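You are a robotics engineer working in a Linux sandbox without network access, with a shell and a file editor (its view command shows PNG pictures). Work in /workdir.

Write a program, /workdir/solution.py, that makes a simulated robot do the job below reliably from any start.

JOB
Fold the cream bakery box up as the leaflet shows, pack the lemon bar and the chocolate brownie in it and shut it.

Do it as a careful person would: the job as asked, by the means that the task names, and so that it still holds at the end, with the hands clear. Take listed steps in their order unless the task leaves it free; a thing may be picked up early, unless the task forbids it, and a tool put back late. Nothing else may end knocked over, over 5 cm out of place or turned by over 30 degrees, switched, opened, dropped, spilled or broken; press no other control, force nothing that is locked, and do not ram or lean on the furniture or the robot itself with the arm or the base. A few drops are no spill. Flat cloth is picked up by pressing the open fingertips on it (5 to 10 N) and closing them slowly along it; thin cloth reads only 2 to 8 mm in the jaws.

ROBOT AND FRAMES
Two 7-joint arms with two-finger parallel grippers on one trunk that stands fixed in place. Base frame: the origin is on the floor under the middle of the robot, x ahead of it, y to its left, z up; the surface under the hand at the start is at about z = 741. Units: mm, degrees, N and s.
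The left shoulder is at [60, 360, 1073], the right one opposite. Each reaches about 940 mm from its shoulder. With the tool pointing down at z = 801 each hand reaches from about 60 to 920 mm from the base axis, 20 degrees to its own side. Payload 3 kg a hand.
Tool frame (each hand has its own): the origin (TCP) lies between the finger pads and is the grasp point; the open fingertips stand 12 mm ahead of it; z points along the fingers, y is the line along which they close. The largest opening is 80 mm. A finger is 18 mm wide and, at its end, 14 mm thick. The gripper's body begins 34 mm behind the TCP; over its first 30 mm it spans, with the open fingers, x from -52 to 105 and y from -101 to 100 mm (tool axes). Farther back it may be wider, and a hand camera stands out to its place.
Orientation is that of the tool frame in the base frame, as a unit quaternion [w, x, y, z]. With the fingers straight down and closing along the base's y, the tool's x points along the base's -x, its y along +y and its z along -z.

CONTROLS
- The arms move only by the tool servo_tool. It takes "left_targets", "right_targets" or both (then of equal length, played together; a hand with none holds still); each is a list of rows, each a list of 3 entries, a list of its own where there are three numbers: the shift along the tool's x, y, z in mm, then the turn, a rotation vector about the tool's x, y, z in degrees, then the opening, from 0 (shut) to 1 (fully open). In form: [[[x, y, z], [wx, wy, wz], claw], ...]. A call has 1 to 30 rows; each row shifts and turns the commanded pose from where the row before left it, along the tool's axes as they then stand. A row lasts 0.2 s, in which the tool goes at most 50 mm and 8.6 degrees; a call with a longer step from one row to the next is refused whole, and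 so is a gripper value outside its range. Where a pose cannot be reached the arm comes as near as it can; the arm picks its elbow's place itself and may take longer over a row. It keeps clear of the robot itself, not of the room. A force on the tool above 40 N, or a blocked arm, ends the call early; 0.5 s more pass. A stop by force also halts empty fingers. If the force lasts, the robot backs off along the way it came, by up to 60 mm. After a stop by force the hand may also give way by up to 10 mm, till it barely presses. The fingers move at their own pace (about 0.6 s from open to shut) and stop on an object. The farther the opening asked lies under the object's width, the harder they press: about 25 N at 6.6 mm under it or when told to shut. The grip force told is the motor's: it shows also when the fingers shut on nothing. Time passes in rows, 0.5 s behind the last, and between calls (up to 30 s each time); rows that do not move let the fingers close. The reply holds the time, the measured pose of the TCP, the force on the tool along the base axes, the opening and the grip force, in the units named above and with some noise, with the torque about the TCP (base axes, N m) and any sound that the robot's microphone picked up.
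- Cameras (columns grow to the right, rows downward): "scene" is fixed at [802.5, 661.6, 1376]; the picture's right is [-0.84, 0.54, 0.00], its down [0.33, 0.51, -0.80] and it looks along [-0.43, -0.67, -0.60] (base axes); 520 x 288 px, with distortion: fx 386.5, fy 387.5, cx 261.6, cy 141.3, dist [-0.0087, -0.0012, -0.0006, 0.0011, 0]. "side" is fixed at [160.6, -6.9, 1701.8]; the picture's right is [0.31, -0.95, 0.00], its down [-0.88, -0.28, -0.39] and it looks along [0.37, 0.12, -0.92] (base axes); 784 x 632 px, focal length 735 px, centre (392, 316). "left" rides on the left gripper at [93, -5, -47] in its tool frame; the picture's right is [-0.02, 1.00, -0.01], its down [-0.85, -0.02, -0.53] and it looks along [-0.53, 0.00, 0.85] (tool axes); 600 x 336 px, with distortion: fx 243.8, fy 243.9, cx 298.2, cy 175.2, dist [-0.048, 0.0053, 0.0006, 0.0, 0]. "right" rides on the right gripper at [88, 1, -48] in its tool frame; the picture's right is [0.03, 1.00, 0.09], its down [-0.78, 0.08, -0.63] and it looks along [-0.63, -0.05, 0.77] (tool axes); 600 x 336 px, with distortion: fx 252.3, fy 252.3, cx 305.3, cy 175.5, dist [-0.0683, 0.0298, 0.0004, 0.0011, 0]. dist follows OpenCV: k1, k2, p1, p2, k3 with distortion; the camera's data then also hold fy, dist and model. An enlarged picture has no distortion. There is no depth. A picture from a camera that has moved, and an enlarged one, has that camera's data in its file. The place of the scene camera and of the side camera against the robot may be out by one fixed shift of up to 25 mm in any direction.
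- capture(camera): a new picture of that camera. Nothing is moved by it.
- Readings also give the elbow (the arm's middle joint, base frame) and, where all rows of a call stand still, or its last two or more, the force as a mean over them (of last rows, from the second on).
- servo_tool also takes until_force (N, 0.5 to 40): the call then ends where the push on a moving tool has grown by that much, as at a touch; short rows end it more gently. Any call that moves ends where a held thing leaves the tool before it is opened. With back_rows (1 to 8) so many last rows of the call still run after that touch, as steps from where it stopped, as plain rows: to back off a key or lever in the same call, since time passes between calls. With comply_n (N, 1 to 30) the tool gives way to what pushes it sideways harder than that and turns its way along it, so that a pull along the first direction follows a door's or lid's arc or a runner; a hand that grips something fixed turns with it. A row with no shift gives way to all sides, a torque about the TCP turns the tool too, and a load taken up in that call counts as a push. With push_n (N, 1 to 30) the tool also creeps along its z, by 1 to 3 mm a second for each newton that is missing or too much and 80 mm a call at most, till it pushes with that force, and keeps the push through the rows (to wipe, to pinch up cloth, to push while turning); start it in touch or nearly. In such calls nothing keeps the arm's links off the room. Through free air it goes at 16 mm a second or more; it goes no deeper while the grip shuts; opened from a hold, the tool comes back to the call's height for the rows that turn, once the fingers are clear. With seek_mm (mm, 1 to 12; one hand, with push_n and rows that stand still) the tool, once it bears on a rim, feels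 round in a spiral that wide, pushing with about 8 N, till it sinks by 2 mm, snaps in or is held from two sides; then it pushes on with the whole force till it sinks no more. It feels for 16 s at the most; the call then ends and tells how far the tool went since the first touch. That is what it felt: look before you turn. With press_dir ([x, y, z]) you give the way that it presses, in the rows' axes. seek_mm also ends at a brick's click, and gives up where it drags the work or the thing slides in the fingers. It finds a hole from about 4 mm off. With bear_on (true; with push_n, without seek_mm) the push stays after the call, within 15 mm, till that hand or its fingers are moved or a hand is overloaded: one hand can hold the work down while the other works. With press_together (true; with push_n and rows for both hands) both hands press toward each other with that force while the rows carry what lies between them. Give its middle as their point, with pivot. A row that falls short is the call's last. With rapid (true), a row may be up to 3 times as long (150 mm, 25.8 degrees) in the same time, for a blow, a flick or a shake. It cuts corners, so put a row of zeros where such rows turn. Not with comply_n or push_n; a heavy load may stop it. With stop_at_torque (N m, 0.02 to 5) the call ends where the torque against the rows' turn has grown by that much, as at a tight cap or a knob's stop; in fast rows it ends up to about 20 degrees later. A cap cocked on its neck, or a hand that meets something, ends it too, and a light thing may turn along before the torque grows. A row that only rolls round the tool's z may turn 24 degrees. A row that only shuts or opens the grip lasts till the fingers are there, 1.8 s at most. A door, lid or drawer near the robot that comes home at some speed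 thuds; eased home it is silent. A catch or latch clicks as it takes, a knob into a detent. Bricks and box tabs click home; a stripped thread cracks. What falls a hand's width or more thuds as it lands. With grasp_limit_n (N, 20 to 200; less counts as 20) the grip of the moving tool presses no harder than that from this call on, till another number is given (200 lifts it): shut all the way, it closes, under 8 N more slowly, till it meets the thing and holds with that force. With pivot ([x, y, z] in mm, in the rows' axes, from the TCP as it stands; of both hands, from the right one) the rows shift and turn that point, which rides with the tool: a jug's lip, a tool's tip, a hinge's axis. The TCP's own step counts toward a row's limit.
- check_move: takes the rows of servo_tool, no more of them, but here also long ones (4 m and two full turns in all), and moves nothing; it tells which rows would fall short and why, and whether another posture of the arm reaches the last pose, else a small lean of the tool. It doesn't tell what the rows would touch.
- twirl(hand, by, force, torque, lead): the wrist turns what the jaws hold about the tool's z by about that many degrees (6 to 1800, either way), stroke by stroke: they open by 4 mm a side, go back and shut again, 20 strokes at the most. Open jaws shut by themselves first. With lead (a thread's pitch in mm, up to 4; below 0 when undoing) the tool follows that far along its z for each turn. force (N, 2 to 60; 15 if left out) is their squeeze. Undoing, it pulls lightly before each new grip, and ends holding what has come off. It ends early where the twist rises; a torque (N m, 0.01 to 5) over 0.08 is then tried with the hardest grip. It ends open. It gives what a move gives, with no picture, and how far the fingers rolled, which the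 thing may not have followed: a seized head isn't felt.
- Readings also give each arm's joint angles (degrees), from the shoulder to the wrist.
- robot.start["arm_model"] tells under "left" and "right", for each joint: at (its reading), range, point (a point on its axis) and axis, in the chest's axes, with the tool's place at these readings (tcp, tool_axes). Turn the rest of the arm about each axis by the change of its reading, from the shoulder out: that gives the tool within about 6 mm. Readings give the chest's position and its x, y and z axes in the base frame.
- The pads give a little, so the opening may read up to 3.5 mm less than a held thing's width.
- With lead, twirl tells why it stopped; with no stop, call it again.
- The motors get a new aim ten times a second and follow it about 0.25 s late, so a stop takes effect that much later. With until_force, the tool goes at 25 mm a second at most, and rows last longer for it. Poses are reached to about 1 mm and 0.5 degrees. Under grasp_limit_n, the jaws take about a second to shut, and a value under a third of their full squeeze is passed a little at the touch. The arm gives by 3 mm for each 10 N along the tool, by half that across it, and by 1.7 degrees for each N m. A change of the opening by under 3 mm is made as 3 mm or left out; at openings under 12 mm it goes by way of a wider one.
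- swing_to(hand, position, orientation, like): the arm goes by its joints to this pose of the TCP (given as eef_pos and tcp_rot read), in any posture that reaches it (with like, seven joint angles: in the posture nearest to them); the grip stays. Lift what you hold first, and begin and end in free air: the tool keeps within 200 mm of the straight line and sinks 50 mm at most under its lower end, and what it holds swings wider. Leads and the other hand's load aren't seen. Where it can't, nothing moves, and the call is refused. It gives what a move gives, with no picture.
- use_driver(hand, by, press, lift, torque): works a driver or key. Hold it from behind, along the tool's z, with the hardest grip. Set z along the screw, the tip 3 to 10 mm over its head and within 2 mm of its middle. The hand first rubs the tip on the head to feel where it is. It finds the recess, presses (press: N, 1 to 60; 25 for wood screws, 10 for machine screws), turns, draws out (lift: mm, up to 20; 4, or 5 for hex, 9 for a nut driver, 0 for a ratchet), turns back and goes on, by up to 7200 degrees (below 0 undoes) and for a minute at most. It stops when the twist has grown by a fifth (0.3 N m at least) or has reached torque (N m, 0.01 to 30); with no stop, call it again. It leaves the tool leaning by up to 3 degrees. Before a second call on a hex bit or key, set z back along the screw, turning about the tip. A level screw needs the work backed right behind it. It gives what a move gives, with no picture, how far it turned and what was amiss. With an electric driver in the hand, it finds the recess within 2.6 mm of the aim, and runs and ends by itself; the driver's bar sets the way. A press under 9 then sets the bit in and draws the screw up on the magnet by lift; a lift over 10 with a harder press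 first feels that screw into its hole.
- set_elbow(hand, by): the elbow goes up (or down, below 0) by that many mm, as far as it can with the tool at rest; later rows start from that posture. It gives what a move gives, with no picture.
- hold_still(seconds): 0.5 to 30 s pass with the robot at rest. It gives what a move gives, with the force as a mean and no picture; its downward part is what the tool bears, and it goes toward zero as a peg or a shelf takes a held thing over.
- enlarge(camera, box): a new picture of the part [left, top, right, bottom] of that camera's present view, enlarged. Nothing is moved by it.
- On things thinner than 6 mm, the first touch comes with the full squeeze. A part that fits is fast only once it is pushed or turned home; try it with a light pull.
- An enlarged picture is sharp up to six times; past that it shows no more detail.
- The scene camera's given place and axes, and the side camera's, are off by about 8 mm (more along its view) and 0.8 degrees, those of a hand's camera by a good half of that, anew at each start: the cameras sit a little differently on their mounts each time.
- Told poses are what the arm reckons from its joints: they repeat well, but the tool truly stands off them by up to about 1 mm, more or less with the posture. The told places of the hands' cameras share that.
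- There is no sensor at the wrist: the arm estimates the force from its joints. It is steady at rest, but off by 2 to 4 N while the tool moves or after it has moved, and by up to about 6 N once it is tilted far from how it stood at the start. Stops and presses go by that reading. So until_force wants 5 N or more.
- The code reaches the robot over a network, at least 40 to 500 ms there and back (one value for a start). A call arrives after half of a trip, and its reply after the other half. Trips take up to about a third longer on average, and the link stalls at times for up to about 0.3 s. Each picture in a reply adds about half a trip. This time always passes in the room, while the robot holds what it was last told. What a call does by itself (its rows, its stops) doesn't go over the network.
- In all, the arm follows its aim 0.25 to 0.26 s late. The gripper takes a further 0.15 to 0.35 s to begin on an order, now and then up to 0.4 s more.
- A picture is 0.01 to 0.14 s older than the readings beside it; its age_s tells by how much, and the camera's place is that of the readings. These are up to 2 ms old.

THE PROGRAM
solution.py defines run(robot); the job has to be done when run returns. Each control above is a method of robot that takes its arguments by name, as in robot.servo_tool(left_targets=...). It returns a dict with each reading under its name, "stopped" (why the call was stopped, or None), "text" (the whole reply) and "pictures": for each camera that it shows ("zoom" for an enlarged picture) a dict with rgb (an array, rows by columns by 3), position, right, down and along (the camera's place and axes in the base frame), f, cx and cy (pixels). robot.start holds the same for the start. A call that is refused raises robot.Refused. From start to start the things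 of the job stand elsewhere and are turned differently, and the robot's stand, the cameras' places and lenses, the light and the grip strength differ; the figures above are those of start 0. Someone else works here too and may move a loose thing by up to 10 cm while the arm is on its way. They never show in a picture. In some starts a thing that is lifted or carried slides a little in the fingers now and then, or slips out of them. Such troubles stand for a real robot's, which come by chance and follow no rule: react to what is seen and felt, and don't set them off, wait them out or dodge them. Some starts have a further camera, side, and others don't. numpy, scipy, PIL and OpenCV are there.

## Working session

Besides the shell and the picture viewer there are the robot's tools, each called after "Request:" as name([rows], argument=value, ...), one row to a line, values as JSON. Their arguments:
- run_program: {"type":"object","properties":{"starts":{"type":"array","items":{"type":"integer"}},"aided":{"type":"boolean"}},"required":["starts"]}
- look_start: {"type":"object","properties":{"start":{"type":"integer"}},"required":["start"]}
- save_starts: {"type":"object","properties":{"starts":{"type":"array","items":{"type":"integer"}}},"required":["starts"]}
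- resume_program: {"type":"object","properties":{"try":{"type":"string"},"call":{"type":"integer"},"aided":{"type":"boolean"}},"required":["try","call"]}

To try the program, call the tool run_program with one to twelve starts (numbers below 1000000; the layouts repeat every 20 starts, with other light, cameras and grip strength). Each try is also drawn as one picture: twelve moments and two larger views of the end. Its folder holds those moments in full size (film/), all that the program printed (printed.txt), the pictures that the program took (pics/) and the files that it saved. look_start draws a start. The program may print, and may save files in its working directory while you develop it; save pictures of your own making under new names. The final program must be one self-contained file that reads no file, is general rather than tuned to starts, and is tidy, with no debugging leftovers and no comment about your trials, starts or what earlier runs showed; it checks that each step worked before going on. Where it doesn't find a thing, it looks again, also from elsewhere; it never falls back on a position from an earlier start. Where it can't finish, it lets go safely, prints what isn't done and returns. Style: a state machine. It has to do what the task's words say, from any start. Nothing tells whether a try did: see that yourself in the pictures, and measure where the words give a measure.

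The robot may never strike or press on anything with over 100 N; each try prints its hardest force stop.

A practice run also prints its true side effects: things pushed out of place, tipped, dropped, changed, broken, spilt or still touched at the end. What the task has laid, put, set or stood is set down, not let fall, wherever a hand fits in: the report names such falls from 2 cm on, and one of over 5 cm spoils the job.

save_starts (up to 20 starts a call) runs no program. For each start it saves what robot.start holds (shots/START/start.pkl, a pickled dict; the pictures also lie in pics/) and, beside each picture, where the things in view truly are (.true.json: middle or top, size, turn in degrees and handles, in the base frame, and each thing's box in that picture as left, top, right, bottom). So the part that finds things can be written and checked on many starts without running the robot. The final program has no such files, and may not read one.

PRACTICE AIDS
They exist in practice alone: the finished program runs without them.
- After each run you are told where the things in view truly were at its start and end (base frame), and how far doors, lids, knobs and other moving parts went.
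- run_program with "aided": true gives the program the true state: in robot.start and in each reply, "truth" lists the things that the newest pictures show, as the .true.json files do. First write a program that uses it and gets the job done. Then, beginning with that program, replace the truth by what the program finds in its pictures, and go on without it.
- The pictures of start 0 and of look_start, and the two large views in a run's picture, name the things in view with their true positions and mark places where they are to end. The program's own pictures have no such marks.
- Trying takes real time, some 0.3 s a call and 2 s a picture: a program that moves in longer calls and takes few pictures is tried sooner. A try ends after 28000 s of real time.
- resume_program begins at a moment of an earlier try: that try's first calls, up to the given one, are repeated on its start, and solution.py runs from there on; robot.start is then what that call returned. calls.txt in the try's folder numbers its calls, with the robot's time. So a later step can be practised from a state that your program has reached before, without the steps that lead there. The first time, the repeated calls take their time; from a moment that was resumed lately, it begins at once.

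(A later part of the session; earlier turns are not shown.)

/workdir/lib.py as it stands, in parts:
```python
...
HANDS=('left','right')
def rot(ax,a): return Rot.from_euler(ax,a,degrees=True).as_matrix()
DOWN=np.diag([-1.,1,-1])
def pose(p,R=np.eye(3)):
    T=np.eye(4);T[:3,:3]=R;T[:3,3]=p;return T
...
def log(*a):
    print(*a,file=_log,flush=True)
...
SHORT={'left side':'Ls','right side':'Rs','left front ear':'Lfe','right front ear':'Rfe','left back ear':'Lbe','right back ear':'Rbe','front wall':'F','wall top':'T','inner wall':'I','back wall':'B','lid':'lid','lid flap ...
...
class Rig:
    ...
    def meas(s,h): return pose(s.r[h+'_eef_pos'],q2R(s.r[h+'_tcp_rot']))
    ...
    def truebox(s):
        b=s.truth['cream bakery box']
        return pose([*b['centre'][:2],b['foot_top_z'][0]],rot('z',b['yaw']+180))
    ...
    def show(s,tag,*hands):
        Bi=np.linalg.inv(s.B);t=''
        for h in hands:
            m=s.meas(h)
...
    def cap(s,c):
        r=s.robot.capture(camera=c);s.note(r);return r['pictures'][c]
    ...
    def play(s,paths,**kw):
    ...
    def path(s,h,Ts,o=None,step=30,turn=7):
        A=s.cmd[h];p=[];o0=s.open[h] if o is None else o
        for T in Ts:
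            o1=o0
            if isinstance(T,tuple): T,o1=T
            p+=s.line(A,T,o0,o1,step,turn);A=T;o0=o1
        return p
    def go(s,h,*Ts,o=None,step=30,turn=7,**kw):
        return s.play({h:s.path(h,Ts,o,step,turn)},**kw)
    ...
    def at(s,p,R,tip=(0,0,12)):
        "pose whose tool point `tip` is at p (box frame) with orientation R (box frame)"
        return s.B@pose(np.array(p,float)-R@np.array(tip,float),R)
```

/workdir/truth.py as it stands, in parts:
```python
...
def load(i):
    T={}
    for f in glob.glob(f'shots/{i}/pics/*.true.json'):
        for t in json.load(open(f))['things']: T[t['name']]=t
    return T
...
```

```bash
cd /workdir && ls && cat lib.py && cat prim.py && cat e4.py && cat last.sh
```

```text
cam.py
e1.py
e2.py
e3.py
e4.py
e5.py
last.sh
lib.py
pics
prim.py
runs
shots
solution.py
start0
truth.py
v
import numpy as np, pickle, cv2
from scipy.spatial.transform import Rotation as Rot
HANDS=('left','right')
def rot(ax,a): return Rot.from_euler(ax,a,degrees=True).as_matrix()
DOWN=np.diag([-1.,1,-1])
def pose(p,R=np.eye(3)):
    T=np.eye(4);T[:3,:3]=R;T[:3,3]=p;return T
def q2R(q): return Rot.from_quat([q[1],q[2],q[3],q[0]]).as_matrix()
def R2q(R):
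    q=Rot.from_matrix(R).as_quat(); return [float(q[3]),float(q[0]),float(q[1]),float(q[2])]
_log=open('log.txt','w')
def log(*a):
    print(*a,file=_log,flush=True)
np.set_printoptions(precision=1,suppress=True,linewidth=200)
SHORT={'left side':'Ls','right side':'Rs','left front ear':'Lfe','right front ear':'Rfe','left back ear':'Lbe','right back ear':'Rbe','front wall':'F','wall top':'T','inner wall':'I','back wall':'B','lid':'lid','lid flap':'flap','left lid wing':'Lw','right lid wing':'Rw'}
def fm(v,n=1): return ','.join(f'{x:.{n}f}' for x in v)
class Rig:
    def __init__(s,robot):
        s.robot=robot;s.r=robot.start;s.truth={};s.n=0
        s.cmd={h:s.meas(h) for h in HANDS}
        s.open={h:min(80,s.r[h+'_grip_width']) for h in HANDS}
        s.B=np.eye(4);s.n=-1
        if s.r['time_s']>0:
            import glob
            for f in sorted(glob.glob('/workdir/runs/*/state_%.1f.pkl'%s.r['time_s']))[::-1]:
                st=pickle.load(open(f,'rb'))
                if all(np.allclose(st['pos'][h],s.r[h+'_eef_pos'],atol=1) for h in HANDS):
                    s.cmd,s.open,s.B,s.truth,s.n=st['cmd'],st['open'],st['B'],st['truth'],st['n']-1;log('resumed',f);break
        s.note(s.r)
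    def meas(s,h): return pose(s.r[h+'_eef_pos'],q2R(s.r[h+'_tcp_rot']))
    def note(s,r):
        s.n+=1
        if 'left_eef_pos' in r: s.r=r
        s.now={t['name'].replace('cream bakery box ',''):t for t in r.get('truth',[])}
        s.truth.update(s.now)
        pickle.dump(dict(cmd=s.cmd,open=s.open,B=s.B,truth=s.truth,n=s.n,pos={h:s.r[h+'_eef_pos'] for h in HANDS}),open('state_%.1f.pkl'%s.r['time_s'],'wb'))
    def truebox(s):
        b=s.truth['cream bakery box']
        return pose([*b['centre'][:2],b['foot_top_z'][0]],rot('z',b['yaw']+180))
    def ang(s):
        b=s.now.get('cream bakery box')
        return ' '.join(f"{v}={s.now[k]['now']:.0f}" for k,v in SHORT.items() if k in s.now and abs(s.now[k]['now'])>0.5)+(f" box({b['centre'][0]:.0f},{b['centre'][1]:.0f},{b['centre'][2]:.0f},{(b['yaw']+360)%360-180:.0f},t{b['tilt']})" if b else '')
    def show(s,tag,*hands):
        Bi=np.linalg.inv(s.B);t=''
        for h in hands:
            m=s.meas(h)
            t+=f" {h[0].upper()} p({fm((Bi@m)[:3,3])}) e({fm(Bi[:3,:3]@(m-s.cmd[h])[:3,3])}) F({fm(Bi[:3,:3]@s.r[h+'_force'],0)}) w{s.r[h+'_grip_width']:.0f}"
        log(s.n,tag,t,s.ang(),*[l for l in s.r['text'].split('\n') if 'sound' in l or 'click' in l or 'heard' in l])
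    def cap(s,c):
        r=s.robot.capture(camera=c);s.note(r);return r['pictures'][c]
    def swing(s,h,T,**kw):
        s.cmd[h]=T.copy();s.note(s.robot.swing_to(hand=h,position=[float(x) for x in T[:3,3]],orientation=R2q(T[:3,:3]),**kw))
    def hold(s,t): s.note(s.robot.hold_still(seconds=t))
    def play(s,paths,**kw):
        n=max(len(p) for p in paths.values())
        for k in range(0,n,30):
            args={}
            for h,p in paths.items():
                rows=[]
                for i in range(k,min(n,k+30)):
                    T,o=p[min(i,len(p)-1)]
                    D=np.linalg.inv(s.cmd[h])@T
                    d=np.round(D[:3,3],1);w=np.round(Rot.from_matrix(D[:3,:3]).as_rotvec(degrees=True),1)
                    rows.append([d.tolist(),w.tolist(),float(np.clip(o/80,0,1))])
                    s.cmd[h]=s.cmd[h]@pose(d,Rot.from_rotvec(w,degrees=True).as_matrix());s.open[h]=o
                args[h+'_targets']=rows
            s.note(s.robot.servo_tool(**args,**kw))
            extra=s.r['text'].split('chest axes')[1].split('\n',1)[1:]
            if extra and not s.r['stopped'] and len(extra[0])>45: log('   text:',extra[0][:400])
            if s.r['stopped']:
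                log('   stopped:',s.r['stopped'][:130])
                for h in paths: s.cmd[h]=s.meas(h)
                return False
        return True
    def line(s,A,Bp,o0,o1,step=30,turn=7):
        rv=Rot.from_matrix(A[:3,:3].T@Bp[:3,:3]).as_rotvec()
        n=int(max(1,np.ceil(np.linalg.norm((Bp-A)[:3,3])/step),np.ceil(np.degrees(np.linalg.norm(rv))/turn)))
        return [(pose(A[:3,3]+(Bp-A)[:3,3]*k/n,A[:3,:3]@Rot.from_rotvec(rv*k/n).as_matrix()),o0+(o1-o0)*k/n) for k in range(1,n+1)]
    def path(s,h,Ts,o=None,step=30,turn=7):
        A=s.cmd[h];p=[];o0=s.open[h] if o is None else o
        for T in Ts:
            o1=o0
            if isinstance(T,tuple): T,o1=T
            p+=s.line(A,T,o0,o1,step,turn);A=T;o0=o1
        return p
    def go(s,h,*Ts,o=None,step=30,turn=7,**kw):
        return s.play({h:s.path(h,Ts,o,step,turn)},**kw)
    def grip(s,h,o,**kw): return s.play({h:[(s.cmd[h],o)]*2},**kw)
    def at(s,p,R,tip=(0,0,12)):
        "pose whose tool point `tip` is at p (box frame) with orientation R (box frame)"
        return s.B@pose(np.array(p,float)-R@np.array(tip,float),R)
NEAR=DOWN; FAR=rot('z',180)@DOWN
SIDE={-1:('left',NEAR),1:('right',FAR)}
inv=np.linalg.inv
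def err(g,h,F): return F[:3,:3].T@(g.meas(h)-g.cmd[h])[:3,3]
def tipat(g,h,F,tip): return (inv(F)@g.meas(h)@[*tip,1])[:3]
def shifted(T,d): 
    T=T.copy();T[:3,3]+=d;return T
def rise(g,h,z=90):
    T=g.cmd[h].copy();T[2,3]=g.B[2,3]+12+z;g.go(h,T,step=20)
def press(g,h,p,R,o,depth=8,surf=3,zt=90):
    g.go(h,g.at([*p,zt],R),o=o);g.go(h,g.at([*p,surf+4],R),step=20)
    g.go(h,g.at([*p,surf-depth],R),step=1.2);g.show('press',h)
def relocate(g):
    z=g.B[2,3];g.B=g.truebox();g.B[2,3]=z
def edge_lift(g,h,F,R,tip,L,o,top=60,push=17,zt=90):
    "F: flap frame (x outward, origin on hinge line at table level); R in base frame"
    P=lambda x,z:pose((F@[x,0,z,1])[:3]-R@tip,R)
    g.go(h,P(L+6,zt),o=o);g.go(h,P(L+6,4),step=20)
    g.go(h,P(L+5,-1),P(L-3,-1),step=1.2);x=L-3
    for i in range(3):
        f=F[:3,0]@g.r[h+'_force'];g.show(f'edge f{f:.0f}',h)
        if f>push-3: break
        x-=min(4,(push-f)/3.5);g.go(h,P(x,-1),step=1.2)
    g.go(h,*[P(x-L+L*np.cos(a),-1+L*np.sin(a)) for a in np.radians(np.arange(3,top+1,3))],step=5);g.show('lifted',h)
    return P
def overfold(g,h,P,L,ang):
    r=0.62*L
    pt=lambda a,r=r:P(r*np.cos(np.radians(a))+1.5*np.sin(np.radians(a)),1.5+r*np.sin(np.radians(a))-1.5*np.cos(np.radians(a)))
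    g.go(h,P(L*np.cos(np.radians(75))+1.5,0.7*L),*[pt(a) for a in np.linspace(95,ang,8)],step=3);g.show(f'over{ang}',h)
    g.go(h,*[pt(a) for a in np.linspace(ang,95,8)],P(16,r),step=5);g.show('rest',h)
def side(g,sg,ang):
    h,R=SIDE[sg];k,Rk=SIDE[-sg]
    g.go(h,g.at([sg*140,0,90],R))
    press(g,k,[-sg*62,0],Rk,70)
    F=g.B@pose([sg*81.5,0,0],rot('z',90-90*sg))
    P=edge_lift(g,h,F,g.B[:3,:3]@R,np.array([-9,0,12.]),43,0)
    overfold(g,h,P,43,ang)
    rise(g,h);rise(g,k)
def ear(g,sg,e,ang=155):
    h,R=SIDE[sg]
    # ear frame: x inward, y along the flat ear
    def P(a,z,r=30):
        a=np.radians(a);d=np.array([np.sin(a),np.cos(a)]);n=np.array([-np.cos(a),np.sin(a)])
        c=r*d+n*(1.5+9*abs(n[0])+14*abs(n[1]))
        return g.at([sg*(81.5-c[0]),e*(73.5+c[1]),z],R)
    g.go(h,P(-18,90),o=0);g.go(h,P(-18,9),step=20)
    for a0,a1 in ((-18,45),(45,90),(90,ang)):
        g.go(h,*[P(a,9) for a in np.linspace(a0,a1,8)[1:]],step=6);g.show(f'ear{a1}',h)
    g.go(h,*[P(a,9) for a in np.linspace(ang,55,8)[1:]],step=10);rise(g,h);g.show('ear rest',h)
def run(robot):
    g=Rig(robot);g.B=g.truebox()
    g.cap('scene')
    g.swing('right',g.at([140,0,200],FAR));log(g.r['right_joint angles'])
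    g.go('left',g.at([-140,0,200],NEAR));log(g.r['left_joint angles'])
    side(g,-1,163);g.cap('side');relocate(g)
    side(g,1,163);g.cap('side');relocate(g)
    for sg in (-1,1):
        k,Rk=SIDE[-sg]
        for e in (1,-1):
            g.go(SIDE[sg][0],g.at([sg*110,e*100,90],SIDE[sg][1]))
            press(g,k,[-sg*64,0],Rk,40,depth=5)
            ear(g,sg,e);rise(g,k)
    g.cap('side');g.show('end')
cat $(ls -d /workdir/runs/* | tail -1)/log.txt
```

View /workdir/start0/pics/000_side.png

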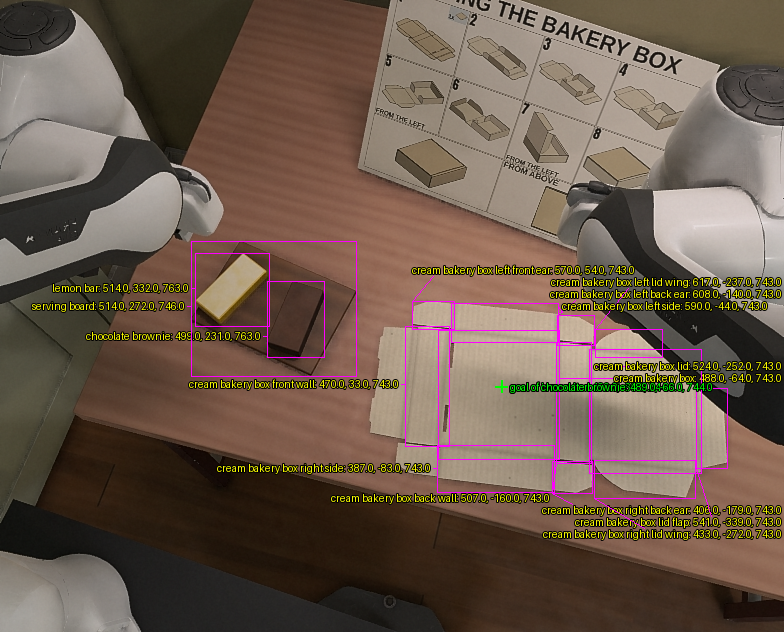

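```bash
cd /workdir && cat truth.py cam.py && python3 -c "
from truth import load
import numpy as np
for i in range(20):
    t=load(i)
    if i==0: print([k for k in t if 'box' not in k]); print(t['serving board']); print(t['lemon bar'])
    b=t['cream bakery box'];s=t.get('serving board');l=[v for k,v in t.items() if 'leaf' in k]
    print(i,np.round(b['centre']),round((b['yaw']+360)%360-180),'board',np.round(s['centre'][:2]),round(s['yaw']),'leaf',[(np.round(x['centre'][:2]),round(x['yaw'])) for x in l])
"
```

```text
import json,glob,numpy as np
def load(i):
    T={}
    for f in glob.glob(f'shots/{i}/pics/*.true.json'):
        for t in json.load(open(f))['things']: T[t['name']]=t
    return T
if __name__=='__main__':
  names=set()
  for i in range(20):
    T=load(i); names|=set(T)
    b=T['cream bakery box']
    print(i,b['centre'],b['size'],b['yaw'],b['foot_top_z'],'|',T['serving board']['centre'],T['serving board']['yaw'],'|',*[ (T[n]['centre'][:2],T[n]['size'],T[n]['yaw']) for n in('lemon bar','chocolate brownie')])
  print(names)
  for i in range(20):
    T=load(i);b=T['cream bakery box'];a=np.radians(b['yaw']+180);R=np.array([[np.cos(a),np.sin(a)],[-np.sin(a),np.cos(a)]])
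    f=lambda n,k:np.round(R@(np.array(T['cream bakery box '+n][k][:2])-b['centre'][:2])).astype(int)
    print(i,b['size'],f('left side','pivot'),f('left side','centre'),f('front wall','pivot'),f('front wall','centre'),f('back wall','pivot'),f('lid','pivot'),f('lid flap','pivot'),f('lid flap','centre'),f('left lid wing','pivot'),f('left lid wing','centre'),f('left front ear','pivot'),f('left front ear','centre'),f('left back ear','pivot'),f('left back ear','centre'))
import json,cv2,numpy as np
def loadpic(p):
    c=json.load(open(p+'.json')); c={k:(np.array(v) if isinstance(v,list) else v) for k,v in c.items()}
    c['rgb']=cv2.imread(p+'.png')[:,:,::-1].copy(); return c
def project(c,P):
    d=np.asarray(P,float)-c['position']; z=d@c['along']; x=d@c['right']/z; y=d@c['down']/z
    if c.get('dist') is not None:
        k1,k2,p1,p2,k3=c['dist']; r=x*x+y*y; g=1+k1*r+k2*r*r+k3*r**3
        x,y=x*g+2*p1*x*y+p2*(r+2*x*x),y*g+p1*(r+2*y*y)+2*p2*x*y
    return np.stack([c['cx']+c['f']*x,c['cy']+c.get('fy',c['f'])*y],-1)
def rect(c,o,ex,ey,xr,yr,s):
    X,Y=np.meshgrid(np.arange(xr[0],xr[1],s),np.arange(yr[0],yr[1],s))
    P=np.asarray(o)+X[...,None]*ex+Y[...,None]*ey
    uv=project(c,P).astype(np.float32)
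    return cv2.remap(c['rgb'],uv[...,0],uv[...,1],cv2.INTER_CUBIC)
['lemon bar', 'chocolate brownie', 'serving board']
{'name': 'serving board', 'centre': [514.0, 272.0, 746.0], 'size': [139.0, 190.0, 9.0], 'yaw': -8.0, 'tilt': 0, 'foot_top_z': [741.0, 751.0], 'box': [135, 82, 301, 197]}
{'name': 'lemon bar', 'centre': [514.0, 332.0, 763.0], 'size': [96.0, 46.0, 25.0], 'yaw': 159.0, 'tilt': 0, 'foot_top_z': [751.0, 775.0], 'box': [239, 107, 298, 191]}
0 [488. -64. 743.] 11 board [514. 272.] -8 leaf []
1 [601. -16. 749.] -18 board [471. 261.] -97 leaf [(array([890., -21.]), -78)]
2 [545.   0. 743.] 23 board [595. 283.] -96 leaf []
3 [ 494. -135.  738.] 17 board [493. 158.] -83 leaf [(array([ 806., -132.]), -93)]
4 [ 657. -197.  734.] 12 board [591. 163.] -49 leaf []
5 [ 442. -194.  747.] -34 board [501.  83.] -85 leaf [(array([ 780., -269.]), -96)]
6 [ 566. -186.  744.] -10 board [530. 121.] 114 leaf []
7 [419. -73. 740.] -13 board [457. 283.] 148 leaf []
8 [ 671. -143.  744.] 17 board [587. 141.] -107 leaf []
9 [ 473. -159.  751.] -3 board [570. 170.] -148 leaf [(array([ 840., -198.]), -80)]
10 [ 472. -193.  736.] 6 board [506. 153.] -116 leaf []
11 [ 431. -256.  742.] -10 board [434.  47.] -86 leaf [(array([ 778., -271.]), -84)]
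12 [ 541. -128.  745.] -21 board [555. 188.] -151 leaf []
13 [492. -90. 745.] -16 board [486. 206.] 48 leaf [(array([787., -66.]), -82)]
14 [ 610. -189.  741.] -53 board [591. 113.] 24 leaf []
15 [450. -79. 733.] 0 board [424. 183.] -105 leaf []
16 [ 583. -111.  734.] -9 board [493. 198.] -18 leaf []
17 [ 545. -101.  744.] -14 board [474. 186.] 89 leaf [(array([ 818., -135.]), -86)]
18 [ 696. -218.  751.] -2 board [575. 121.] 70 leaf []
19 [ 440. -112.  744.] 21 board [435. 199.] 45 leaf [(array([812.,  -7.]), -72)]
```

```bash
cd /workdir && python3 - <<'E'
s=open('lib.py').read()
s=s.replace("""                return False
        return True
    def line""","""                return False
            for h in paths:
                e=np.linalg.inv(s.cmd[h])@s.meas(h)
                if np.linalg.norm(e[:3,3])>14 or Rot.from_matrix(e[:3,:3]).magnitude()>0.09:
                    log('   SHORT',h,e[:3,3]);raise SystemExit
        return True
    def line""")
open('lib.py','w').write(s)
E
cat > prim.py <<'E'
inv=np.linalg.inv
YAW=lambda a:rot('z',a)@DOWN
SIDE={-1:('left',YAW(-90)),1:('right',YAW(90))}
OUT=np.array([0,54,12.]);MID=np.array([0,47,12.]);TIP=np.array([0,0,12.])
def err(g,h,F): return F[:3,:3].T@(g.meas(h)-g.cmd[h])[:3,3]
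def tipat(g,h,F,tip): return (inv(F)@g.meas(h)@[*tip,1])[:3]
def shifted(T,d): 
    T=T.copy();T[:3,3]+=d;return T
def rise(g,h,z=90):
    T=g.cmd[h].copy();T[2,3]=g.B[2,3]+12+z;g.go(h,T,step=20)
def press(g,h,p,R,o,depth=8,surf=3,zt=90,tip=TIP):
    g.go(h,g.at([*p,zt],R,tip),o=o);g.go(h,g.at([*p,surf+4],R,tip),step=20)
    g.go(h,g.at([*p,surf-depth],R,tip),step=1.2);g.show('press',h)
def relocate(g):
    z=g.B[2,3];g.B=g.truebox();g.B[2,3]=z
def drag(g,h,R,B1,p=(0,-62)):
    press(g,h,p,R,80,depth=4)
    T=B1@inv(g.B)@g.cmd[h]
    g.go(h,T,step=8,turn=3);g.show('dragged',h);g.B=B1;rise(g,h);g.show('up',h);log('want',B1[:3,3])
def edge_lift(g,h,F,R,tip,L,o,top=60,push=17,zt=90):
    "F: flap frame (x outward, origin on hinge line at table level); R in base frame"
    P=lambda x,z:pose((F@[x,0,z,1])[:3]-R@tip,R)
    g.go(h,P(L+6,zt),o=o);g.go(h,P(L+6,4),step=20)
    g.go(h,P(L+5,-1),P(L-3,-1),step=1.2);x=L-3
    for i in range(3):
        f=F[:3,0]@g.r[h+'_force'];g.show(f'edge f{f:.0f}',h)
        if f>push-3: break
        x-=min(4,(push-f)/3.5);g.go(h,P(x,-1),step=1.2)
    g.go(h,*[P(x-L+L*np.cos(a),-1+L*np.sin(a)) for a in np.radians(np.arange(3,top+1,3))],step=5);g.show('lifted',h)
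    return P
def overfold(g,h,P,L,ang):
    r=0.62*L
    pt=lambda a,r=r:P(r*np.cos(np.radians(a))+1.5*np.sin(np.radians(a)),1.5+r*np.sin(np.radians(a))-1.5*np.cos(np.radians(a)))
    g.go(h,P(L*np.cos(np.radians(75))+1.5,0.7*L),*[pt(a) for a in np.linspace(95,ang,8)],step=3);g.show(f'over{ang}',h)
    g.go(h,*[pt(a) for a in np.linspace(ang,95,8)],P(16,r),step=5);g.show('rest',h)
def side(g,sg,ang):
    h,R=SIDE[sg];k,Rk=SIDE[-sg]
    g.go(h,g.at([sg*140,0,90],R,OUT))
    press(g,k,[-sg*55,0],Rk,80,tip=MID,depth=10)
    F=g.B@pose([sg*81.5,0,0],rot('z',90-90*sg))
    P=edge_lift(g,h,F,g.B[:3,:3]@R,OUT,43,80)
    overfold(g,h,P,43,ang)
    rise(g,h);rise(g,k)
E
cat > e6.py <<'E'
def run(robot):
    g=Rig(robot);g.B=g.truebox()
    g.cap('scene')
    c=g.B@[0,-62,0,1]
    B1=pose(c[:3]+[0,-20,0],rot('z',-25))@pose([0,62,0])
    g.go('right',g.at([0,-62,150],YAW(90)))
    drag(g,'right',YAW(90),B1);relocate(g)
    g.go('right',g.at([140,0,150],YAW(90),OUT));log(g.r['right_joint angles'])
    g.go('left',g.at([-140,0,150],YAW(-90),OUT));log(g.r['left_joint angles'])
    side(g,-1,168);g.cap('scene');relocate(g)
    side(g,1,168);g.cap('scene');relocate(g)
    g.cap('left');g.cap('right')
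E
cat lib.py prim.py e6.py > solution.py
```

```text
(no output)
```

Request:
run_program(starts=[10], aided=true)

```text
start 10: the program ran to its end; ended at 90 s after 43 calls; force stops 0; side effects: none; picture: runs/017_start10/film.png
truly, at the start (base frame, mm): cream bakery box middle [472.0, -193.0, 736.0], turned -174.0 degrees; lemon bar middle [460.0, 151.0, 758.0], turned 55.0 degrees; cream bakery box inside top [472.0, -195.0, 738.0], turned -174.0 degrees; chocolate brownie middle [536.0, 123.0, 758.0], turned -91.0 degrees; serving board middle [506.0, 153.0, 740.0], turned -116.0 degrees; cream bakery box back wall middle [481.0, -291.0, 736.0], turned to -0.0 degrees (shut 90.0, open 0.0); cream bakery box left back ear middle [584.0, -281.0, 736.0], turned to 0.0 degrees (shut 90.0, open 0.0); cream bakery box left side middle [574.0, -183.0, 736.0], turned to 0.0 degrees (shut 90.0, open 0.0); cream bakery box right back ear middle [379.0, -301.0, 736.0], turned to 0.0 degrees (shut 90.0, open 0.0); cream bakery box right side middle [369.0, -203.0, 736.0], turned to 0.0 degrees (shut 90.0, open 0.0); cream bakery box lid middle [490.0, -384.0, 736.0], turned to 0.0 degrees (shut 90.0, open 0.0); cream bakery box left lid wing middle [583.0, -378.0, 736.0], turned to 0.0 degrees (shut 90.0, open 0.0); cream bakery box front wall middle [462.0, -96.0, 736.0], turned to -0.0 degrees (shut 90.0, open 0.0); cream bakery box right lid wing middle [398.0, -396.0, 736.0], turned to 0.0 degrees (shut 90.0, open 0.0); cream bakery box wall top middle [460.0, -71.0, 736.0], turned to -0.0 degrees (shut 90.0, open 0.0); cream bakery box left front ear middle [565.0, -84.0, 736.0], turned to -0.0 degrees (shut 90.0, open 0.0)
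truly, at the end (base frame, mm): cream bakery box middle [482.0, -201.0, 737.0], turned 179.0 degrees; lemon bar middle [460.0, 151.0, 758.0], turned 55.0 degrees; cream bakery box inside top [482.0, -203.0, 738.0], turned 179.0 degrees; chocolate brownie middle [536.0, 123.0, 758.0], turned -91.0 degrees; cream bakery box right side middle [394.0, -200.0, 757.0], turned to 73.9 degrees (shut 90.0, open 0.0); cream bakery box left side middle [569.0, -202.0, 757.0], turned to 74.8 degrees (shut 90.0, open 0.0); cream bakery box right front ear middle [394.0, -100.0, 757.0], turned to -3.0 degrees (shut 90.0, open 0.0); cream bakery box right back ear middle [392.0, -298.0, 757.0], turned to -3.0 degrees (shut 90.0, open 0.0); cream bakery box left back ear middle [570.0, -300.0, 757.0], turned to -4.2 degrees (shut 90.0, open 0.0); cream bakery box left front ear middle [572.0, -102.0, 757.0], turned to -4.2 degrees (shut 90.0, open 0.0); cream bakery box front wall middle [483.0, -103.0, 737.0], turned to 0.1 degrees (shut 90.0, open 0.0); cream bakery box back wall middle [481.0, -300.0, 737.0], turned to -0.0 degrees (shut 90.0, open 0.0); cream bakery box wall top middle [483.0, -78.0, 737.0], turned to -0.0 degrees (shut 90.0, open 0.0); cream bakery box inner wall middle [484.0, -54.0, 737.0], turned to -0.0 degrees (shut 90.0, open 0.0); cream bakery box right lid wing middle [387.0, -394.0, 737.0], turned to 0.0 degrees (shut 90.0, open 0.0); cream bakery box left lid wing middle [573.0, -396.0, 737.0], turned to 0.0 degrees (shut 90.0, open 0.0)
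truly, parts that move: cream bakery box back wall turns from 90 (shut) to 0 (open) degrees: -0 at the start, -0 to -0 on the way, -0 at the end; cream bakery box left back ear turns from 90 (shut) to 0 (open) degrees: 0 at the start, -12.1 to 0 on the way, -4.2 at the end; cream bakery box left side turns from 90 (shut) to 0 (open) degrees: 0 at the start, 0 to 141.1 on the way, 74.8 at the end; cream bakery box right back ear turns from 90 (shut) to 0 (open) degrees: 0 at the start, -10.6 to 0 on the way, -3 at the end; cream bakery box right side turns from 90 (shut) to 0 (open) degrees: 0 at the start, 0 to 140.4 on the way, 73.9 at the end; cream bakery box lid turns from 90 (shut) to 0 (open) degrees: 0 at the start, 0 to 0 on the way, -0 at the end; cream bakery box left lid wing turns from 90 (shut) to 0 (open) degrees: 0 at the start, 0 to 0 on the way, 0 at the end; cream bakery box front wall turns from 90 (shut) to 0 (open) degrees: -0 at the start, -0 to 0.3 on the way, 0.1 at the end
```

```bash
cd /workdir && ./last.sh
```

```text
5 press  R p(0.7,-62.0,15.1) e(0.8,-0.0,4.1) F(-1,-1,10) w80  box(472,-193,736,6,t0)
6 dragged  R p(-0.9,-80.5,15.2) e(1.2,1.3,4.2) F(1,3,8) w80  box(480,-200,736,-1,t0)
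7 up  R p(0.4,-61.8,101.9) e(0.4,0.1,-0.1) F(-0,0,-2) w80  box(480,-200,736,-1,t0)
want [ 504.7 -218.5  735. ]
[19.5, 27.0, -5.5, 108.1, 3.5, 45.2, -77.0]
[42.5, 24.6, 26.5, 115.5, -15.8, 43.5, -12.4]
13 press  R p(102.5,0.5,13.7) e(0.5,0.5,8.7) F(-7,-3,21) w80  box(480,-200,736,-1,t0)
16 edge f6  L p(-177.6,-0.5,12.5) e(-2.2,-0.5,1.5) F(-6,1,5) w79  box(481,-200,736,-1,t0)
17 edge f10  L p(-176.8,-0.3,12.6) e(-4.4,-0.2,1.6) F(-10,3,6) w79  box(481,-200,736,-1,t0)
18 edge f12  L p(-175.9,-0.7,12.8) e(-5.6,-0.6,1.8) F(-12,3,6) w78  box(482,-200,736,-1,t0)
20 lifted  L p(-151.4,-0.4,49.5) e(-4.0,-0.5,1.3) F(-9,2,5) w79 Ls=1 Rs=59 box(486,-200,736,-1,t0)
21 over168  L p(-109.9,-1.4,28.9) e(-0.1,-1.4,8.4) F(-6,6,16) w79 Ls=1 Rs=140 Rfe=-11 Rbe=-11 box(486,-200,736,-1,t0)
22 rest  L p(-152.0,0.0,39.0) e(-0.6,-0.0,0.4) F(-1,0,-0) w80 Ls=1 Rs=74 Rfe=-3 Rbe=-3 box(486,-200,736,-1,t0)
29 press  L p(-101.5,-0.9,14.3) e(0.5,-0.9,9.3) F(-6,6,18) w80 Ls=1 Rs=74 Rfe=-3 Rbe=-3 box(484,-201,736,-1,t0)
32 edge f8  R p(178.4,0.3,12.4) e(3.0,0.3,1.4) F(8,0,-1) w79 Ls=2 Rs=74 Rfe=-3 Rbe=-3 box(485,-201,736,-1,t0)
33 edge f11  R p(176.2,-0.3,12.6) e(3.2,-0.4,1.6) F(11,-0,-3) w79 Ls=1 Rs=74 Rfe=-3 Rbe=-3 box(483,-202,736,-1,t0)
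34 edge f13  R p(175.4,-0.2,13.5) e(4.2,-0.3,2.5) F(13,-1,-3) w78 Ls=2 Rs=74 Rfe=-3 Rbe=-3 box(482,-202,736,-1,t0)
36 lifted  R p(149.8,-0.7,50.4) e(1.4,-0.7,2.1) F(7,-2,0) w79 Ls=67 Rs=74 Rfe=-3 Rbe=-3 box(481,-202,736,-1,t0)
37 over168  R p(112.2,0.4,29.7) e(2.4,0.3,9.2) F(3,-1,17) w80 Ls=141 Rs=74 Lfe=-12 Rfe=-3 Lbe=-12 Rbe=-3 box(482,-202,736,-1,t0)
38 rest  R p(151.2,-0.3,39.1) e(-0.2,-0.3,0.4) F(-1,-1,-1) w80 Ls=75 Rs=74 Lfe=-4 Rfe=-3 Lbe=-4 Rbe=-3 box(482,-202,736,-1,t0)
```

```bash
cd /workdir
cat >> prim.py <<'E'
def both(g,Ts,o=None,step=30,turn=7,**kw):
    ps={h:g.path(h,T if isinstance(T,list) else [T],o,step,turn) for h,T in Ts.items()}
    return g.play(ps,**kw)
def drag2(g,B1,depth=4):
    W={'left':(0,60),'right':(0,-200)};R={'left':YAW(-90),'right':YAW(90)}
    at=lambda z:{h:g.at([*W[h],z],R[h]) for h in W}
    both(g,at(90),o=80);both(g,at(7),step=20);both(g,at(3-depth),step=1.2);g.show('press',*HANDS)
    ps={h:[] for h in W}
    for B,_ in g.line(g.B,B1,0,0,8,2):
        g.B=B
        for h,T in at(3-depth).items(): ps[h].append((T,80))
    g.play(ps);g.show('dragged',*HANDS);both(g,at(90),step=20);g.show('up');log('want',B1[:3,3])
def ear(g,sg,e,ang=150,lean=15):
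    h,R=('left',YAW(-90)) if e>0 else ('right',YAW(90))
    le=np.radians(lean)
    def P(a,z,r=30):
        a=np.radians(a);d=np.array([np.sin(a),np.cos(a)]);n=np.array([-np.cos(a),np.sin(a)])
        c=r*d+n*(1.5+14*abs(n[0])+9*abs(n[1]))
        c[0]-=np.tan(le)*(41 if a<np.pi/2 else z)
        return g.at([sg*(81.5-c[0]),e*(73.5+c[1]),z],R)
    g.go(h,P(-12,90),o=0);g.go(h,P(-12,18),step=20)
    for a0,a1 in ((-12,45),(45,90),(90,ang)):
        g.go(h,*[P(a,18) for a in np.linspace(a0,a1,8)[1:]],step=6);g.show(f'ear{a1}',h)
    g.go(h,*[P(a,18) for a in np.linspace(ang,55,8)[1:]],step=10);rise(g,h);g.show('ear rest',h)
def ears(g,ang=150):
    for e in (1,-1):
        k,Rk,v=('right',YAW(90),-150) if e>0 else ('left',YAW(-90),150)
        both(g,{'left':g.at([0,150,90],YAW(-90)),'right':g.at([0,-150,90],YAW(90))})
        press(g,k,[0,v],Rk,80,depth=6)
        for sg in (-1,1): ear(g,sg,e,ang)
        rise(g,k)
E
cat > e6.py <<'E'
def run(robot):
    g=Rig(robot);g.B=g.truebox()
    g.cap('scene')
    c=g.B@[0,-62,0,1]
    B1=pose(c[:3]+[-30,-20,0],rot('z',-15))@pose([0,62,0])
    drag2(g,B1);relocate(g)
    both(g,{'right':g.at([140,0,120],YAW(90),OUT),'left':g.at([-140,0,120],YAW(-90),OUT)})
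    side(g,-1,150);g.cap('scene');relocate(g)
    side(g,1,150);g.cap('scene');relocate(g)
    g.cap('left');g.cap('right');g.cap('scene')
    ears(g)
    g.cap('left');g.cap('right');g.cap('scene');g.show('end')
E
cat lib.py prim.py e6.py > solution.py
```

```text
(no output)
```

Request:
run_program(starts=[10], aided=true)

```text
start 10: the program ran to its end; ended at 89 s after 43 calls; force stops 1, the hardest at 40 N; side effects: none; picture: runs/018_start10/film.png
truly, at the start (base frame, mm): cream bakery box middle [472.0, -193.0, 736.0], turned -174.0 degrees; lemon bar middle [460.0, 151.0, 758.0], turned 55.0 degrees; cream bakery box inside top [472.0, -195.0, 738.0], turned -174.0 degrees; chocolate brownie middle [536.0, 123.0, 758.0], turned -91.0 degrees; serving board middle [506.0, 153.0, 740.0], turned -116.0 degrees; cream bakery box back wall middle [481.0, -291.0, 736.0], turned to -0.0 degrees (shut 90.0, open 0.0); cream bakery box left back ear middle [584.0, -281.0, 736.0], turned to 0.0 degrees (shut 90.0, open 0.0); cream bakery box left side middle [574.0, -183.0, 736.0], turned to 0.0 degrees (shut 90.0, open 0.0); cream bakery box right back ear middle [379.0, -301.0, 736.0], turned to 0.0 degrees (shut 90.0, open 0.0); cream bakery box right side middle [369.0, -203.0, 736.0], turned to 0.0 degrees (shut 90.0, open 0.0); cream bakery box lid middle [490.0, -384.0, 736.0], turned to 0.0 degrees (shut 90.0, open 0.0); cream bakery box left lid wing middle [583.0, -378.0, 736.0], turned to 0.0 degrees (shut 90.0, open 0.0); cream bakery box front wall middle [462.0, -96.0, 736.0], turned to -0.0 degrees (shut 90.0, open 0.0); cream bakery box right lid wing middle [398.0, -396.0, 736.0], turned to 0.0 degrees (shut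 90.0, open 0.0); cream bakery box wall top middle [460.0, -71.0, 736.0], turned to -0.0 degrees (shut 90.0, open 0.0); cream bakery box left front ear middle [565.0, -84.0, 736.0], turned to -0.0 degrees (shut 90.0, open 0.0)
truly, at the end (base frame, mm): cream bakery box middle [456.0, -212.0, 737.0], turned 174.0 degrees; lemon bar middle [460.0, 151.0, 758.0], turned 55.0 degrees; cream bakery box inside top [456.0, -214.0, 738.0], turned 174.0 degrees; chocolate brownie middle [536.0, 123.0, 758.0], turned -91.0 degrees; cream bakery box right side middle [367.0, -203.0, 757.0], turned to 69.3 degrees (shut 90.0, open 0.0); cream bakery box left side middle [558.0, -224.0, 737.0], turned to 0.4 degrees (shut 90.0, open 0.0); cream bakery box right front ear middle [378.0, -103.0, 757.0], turned to -0.2 degrees (shut 90.0, open 0.0); cream bakery box left back ear middle [547.0, -321.0, 737.0], turned to 0.0 degrees (shut 90.0, open 0.0); cream bakery box front wall middle [467.0, -115.0, 737.0], turned to 0.1 degrees (shut 90.0, open 0.0); cream bakery box wall top middle [469.0, -90.0, 737.0], turned to -0.0 degrees (shut 90.0, open 0.0); cream bakery box right back ear middle [357.0, -300.0, 756.0], turned to -0.1 degrees (shut 90.0, open 0.0); cream bakery box back wall middle [445.0, -310.0, 736.0], turned to -0.0 degrees (shut 90.0, open 0.0); cream bakery box inner wall middle [472.0, -66.0, 737.0], turned to -0.0 degrees (shut 90.0, open 0.0); cream bakery box left front ear middle [569.0, -124.0, 737.0], turned to 0.0 degrees (shut 90.0, open 0.0); cream bakery box left lid wing middle [527.0, -416.0, 737.0], turned to 0.0 degrees (shut 90.0, open 0.0); cream bakery box lid middle [435.0, -403.0, 736.0], turned to -0.0 degrees (shut 90.0, open 0.0)
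truly, parts that move: cream bakery box back wall turns from 90 (shut) to 0 (open) degrees: -0 at the start, -0 to -0 on the way, -0 at the end; cream bakery box left back ear turns from 90 (shut) to 0 (open) degrees: 0 at the start, 0 to 0 on the way, 0 at the end; cream bakery box left side turns from 90 (shut) to 0 (open) degrees: 0 at the start, 0 to 1.4 on the way, 0.4 at the end; cream bakery box right back ear turns from 90 (shut) to 0 (open) degrees: 0 at the start, -0.1 to 0 on the way, -0.1 at the end; cream bakery box right side turns from 90 (shut) to 0 (open) degrees: 0 at the start, 0 to 134.1 on the way, 69.3 at the end; cream bakery box lid turns from 90 (shut) to 0 (open) degrees: 0 at the start, 0 to 0 on the way, -0 at the end; cream bakery box left lid wing turns from 90 (shut) to 0 (open) degrees: 0 at the start, 0 to 0 on the way, 0 at the end; cream bakery box front wall turns from 90 (shut) to 0 (open) degrees: -0 at the start, -0 to 0.4 on the way, 0.1 at the end
```

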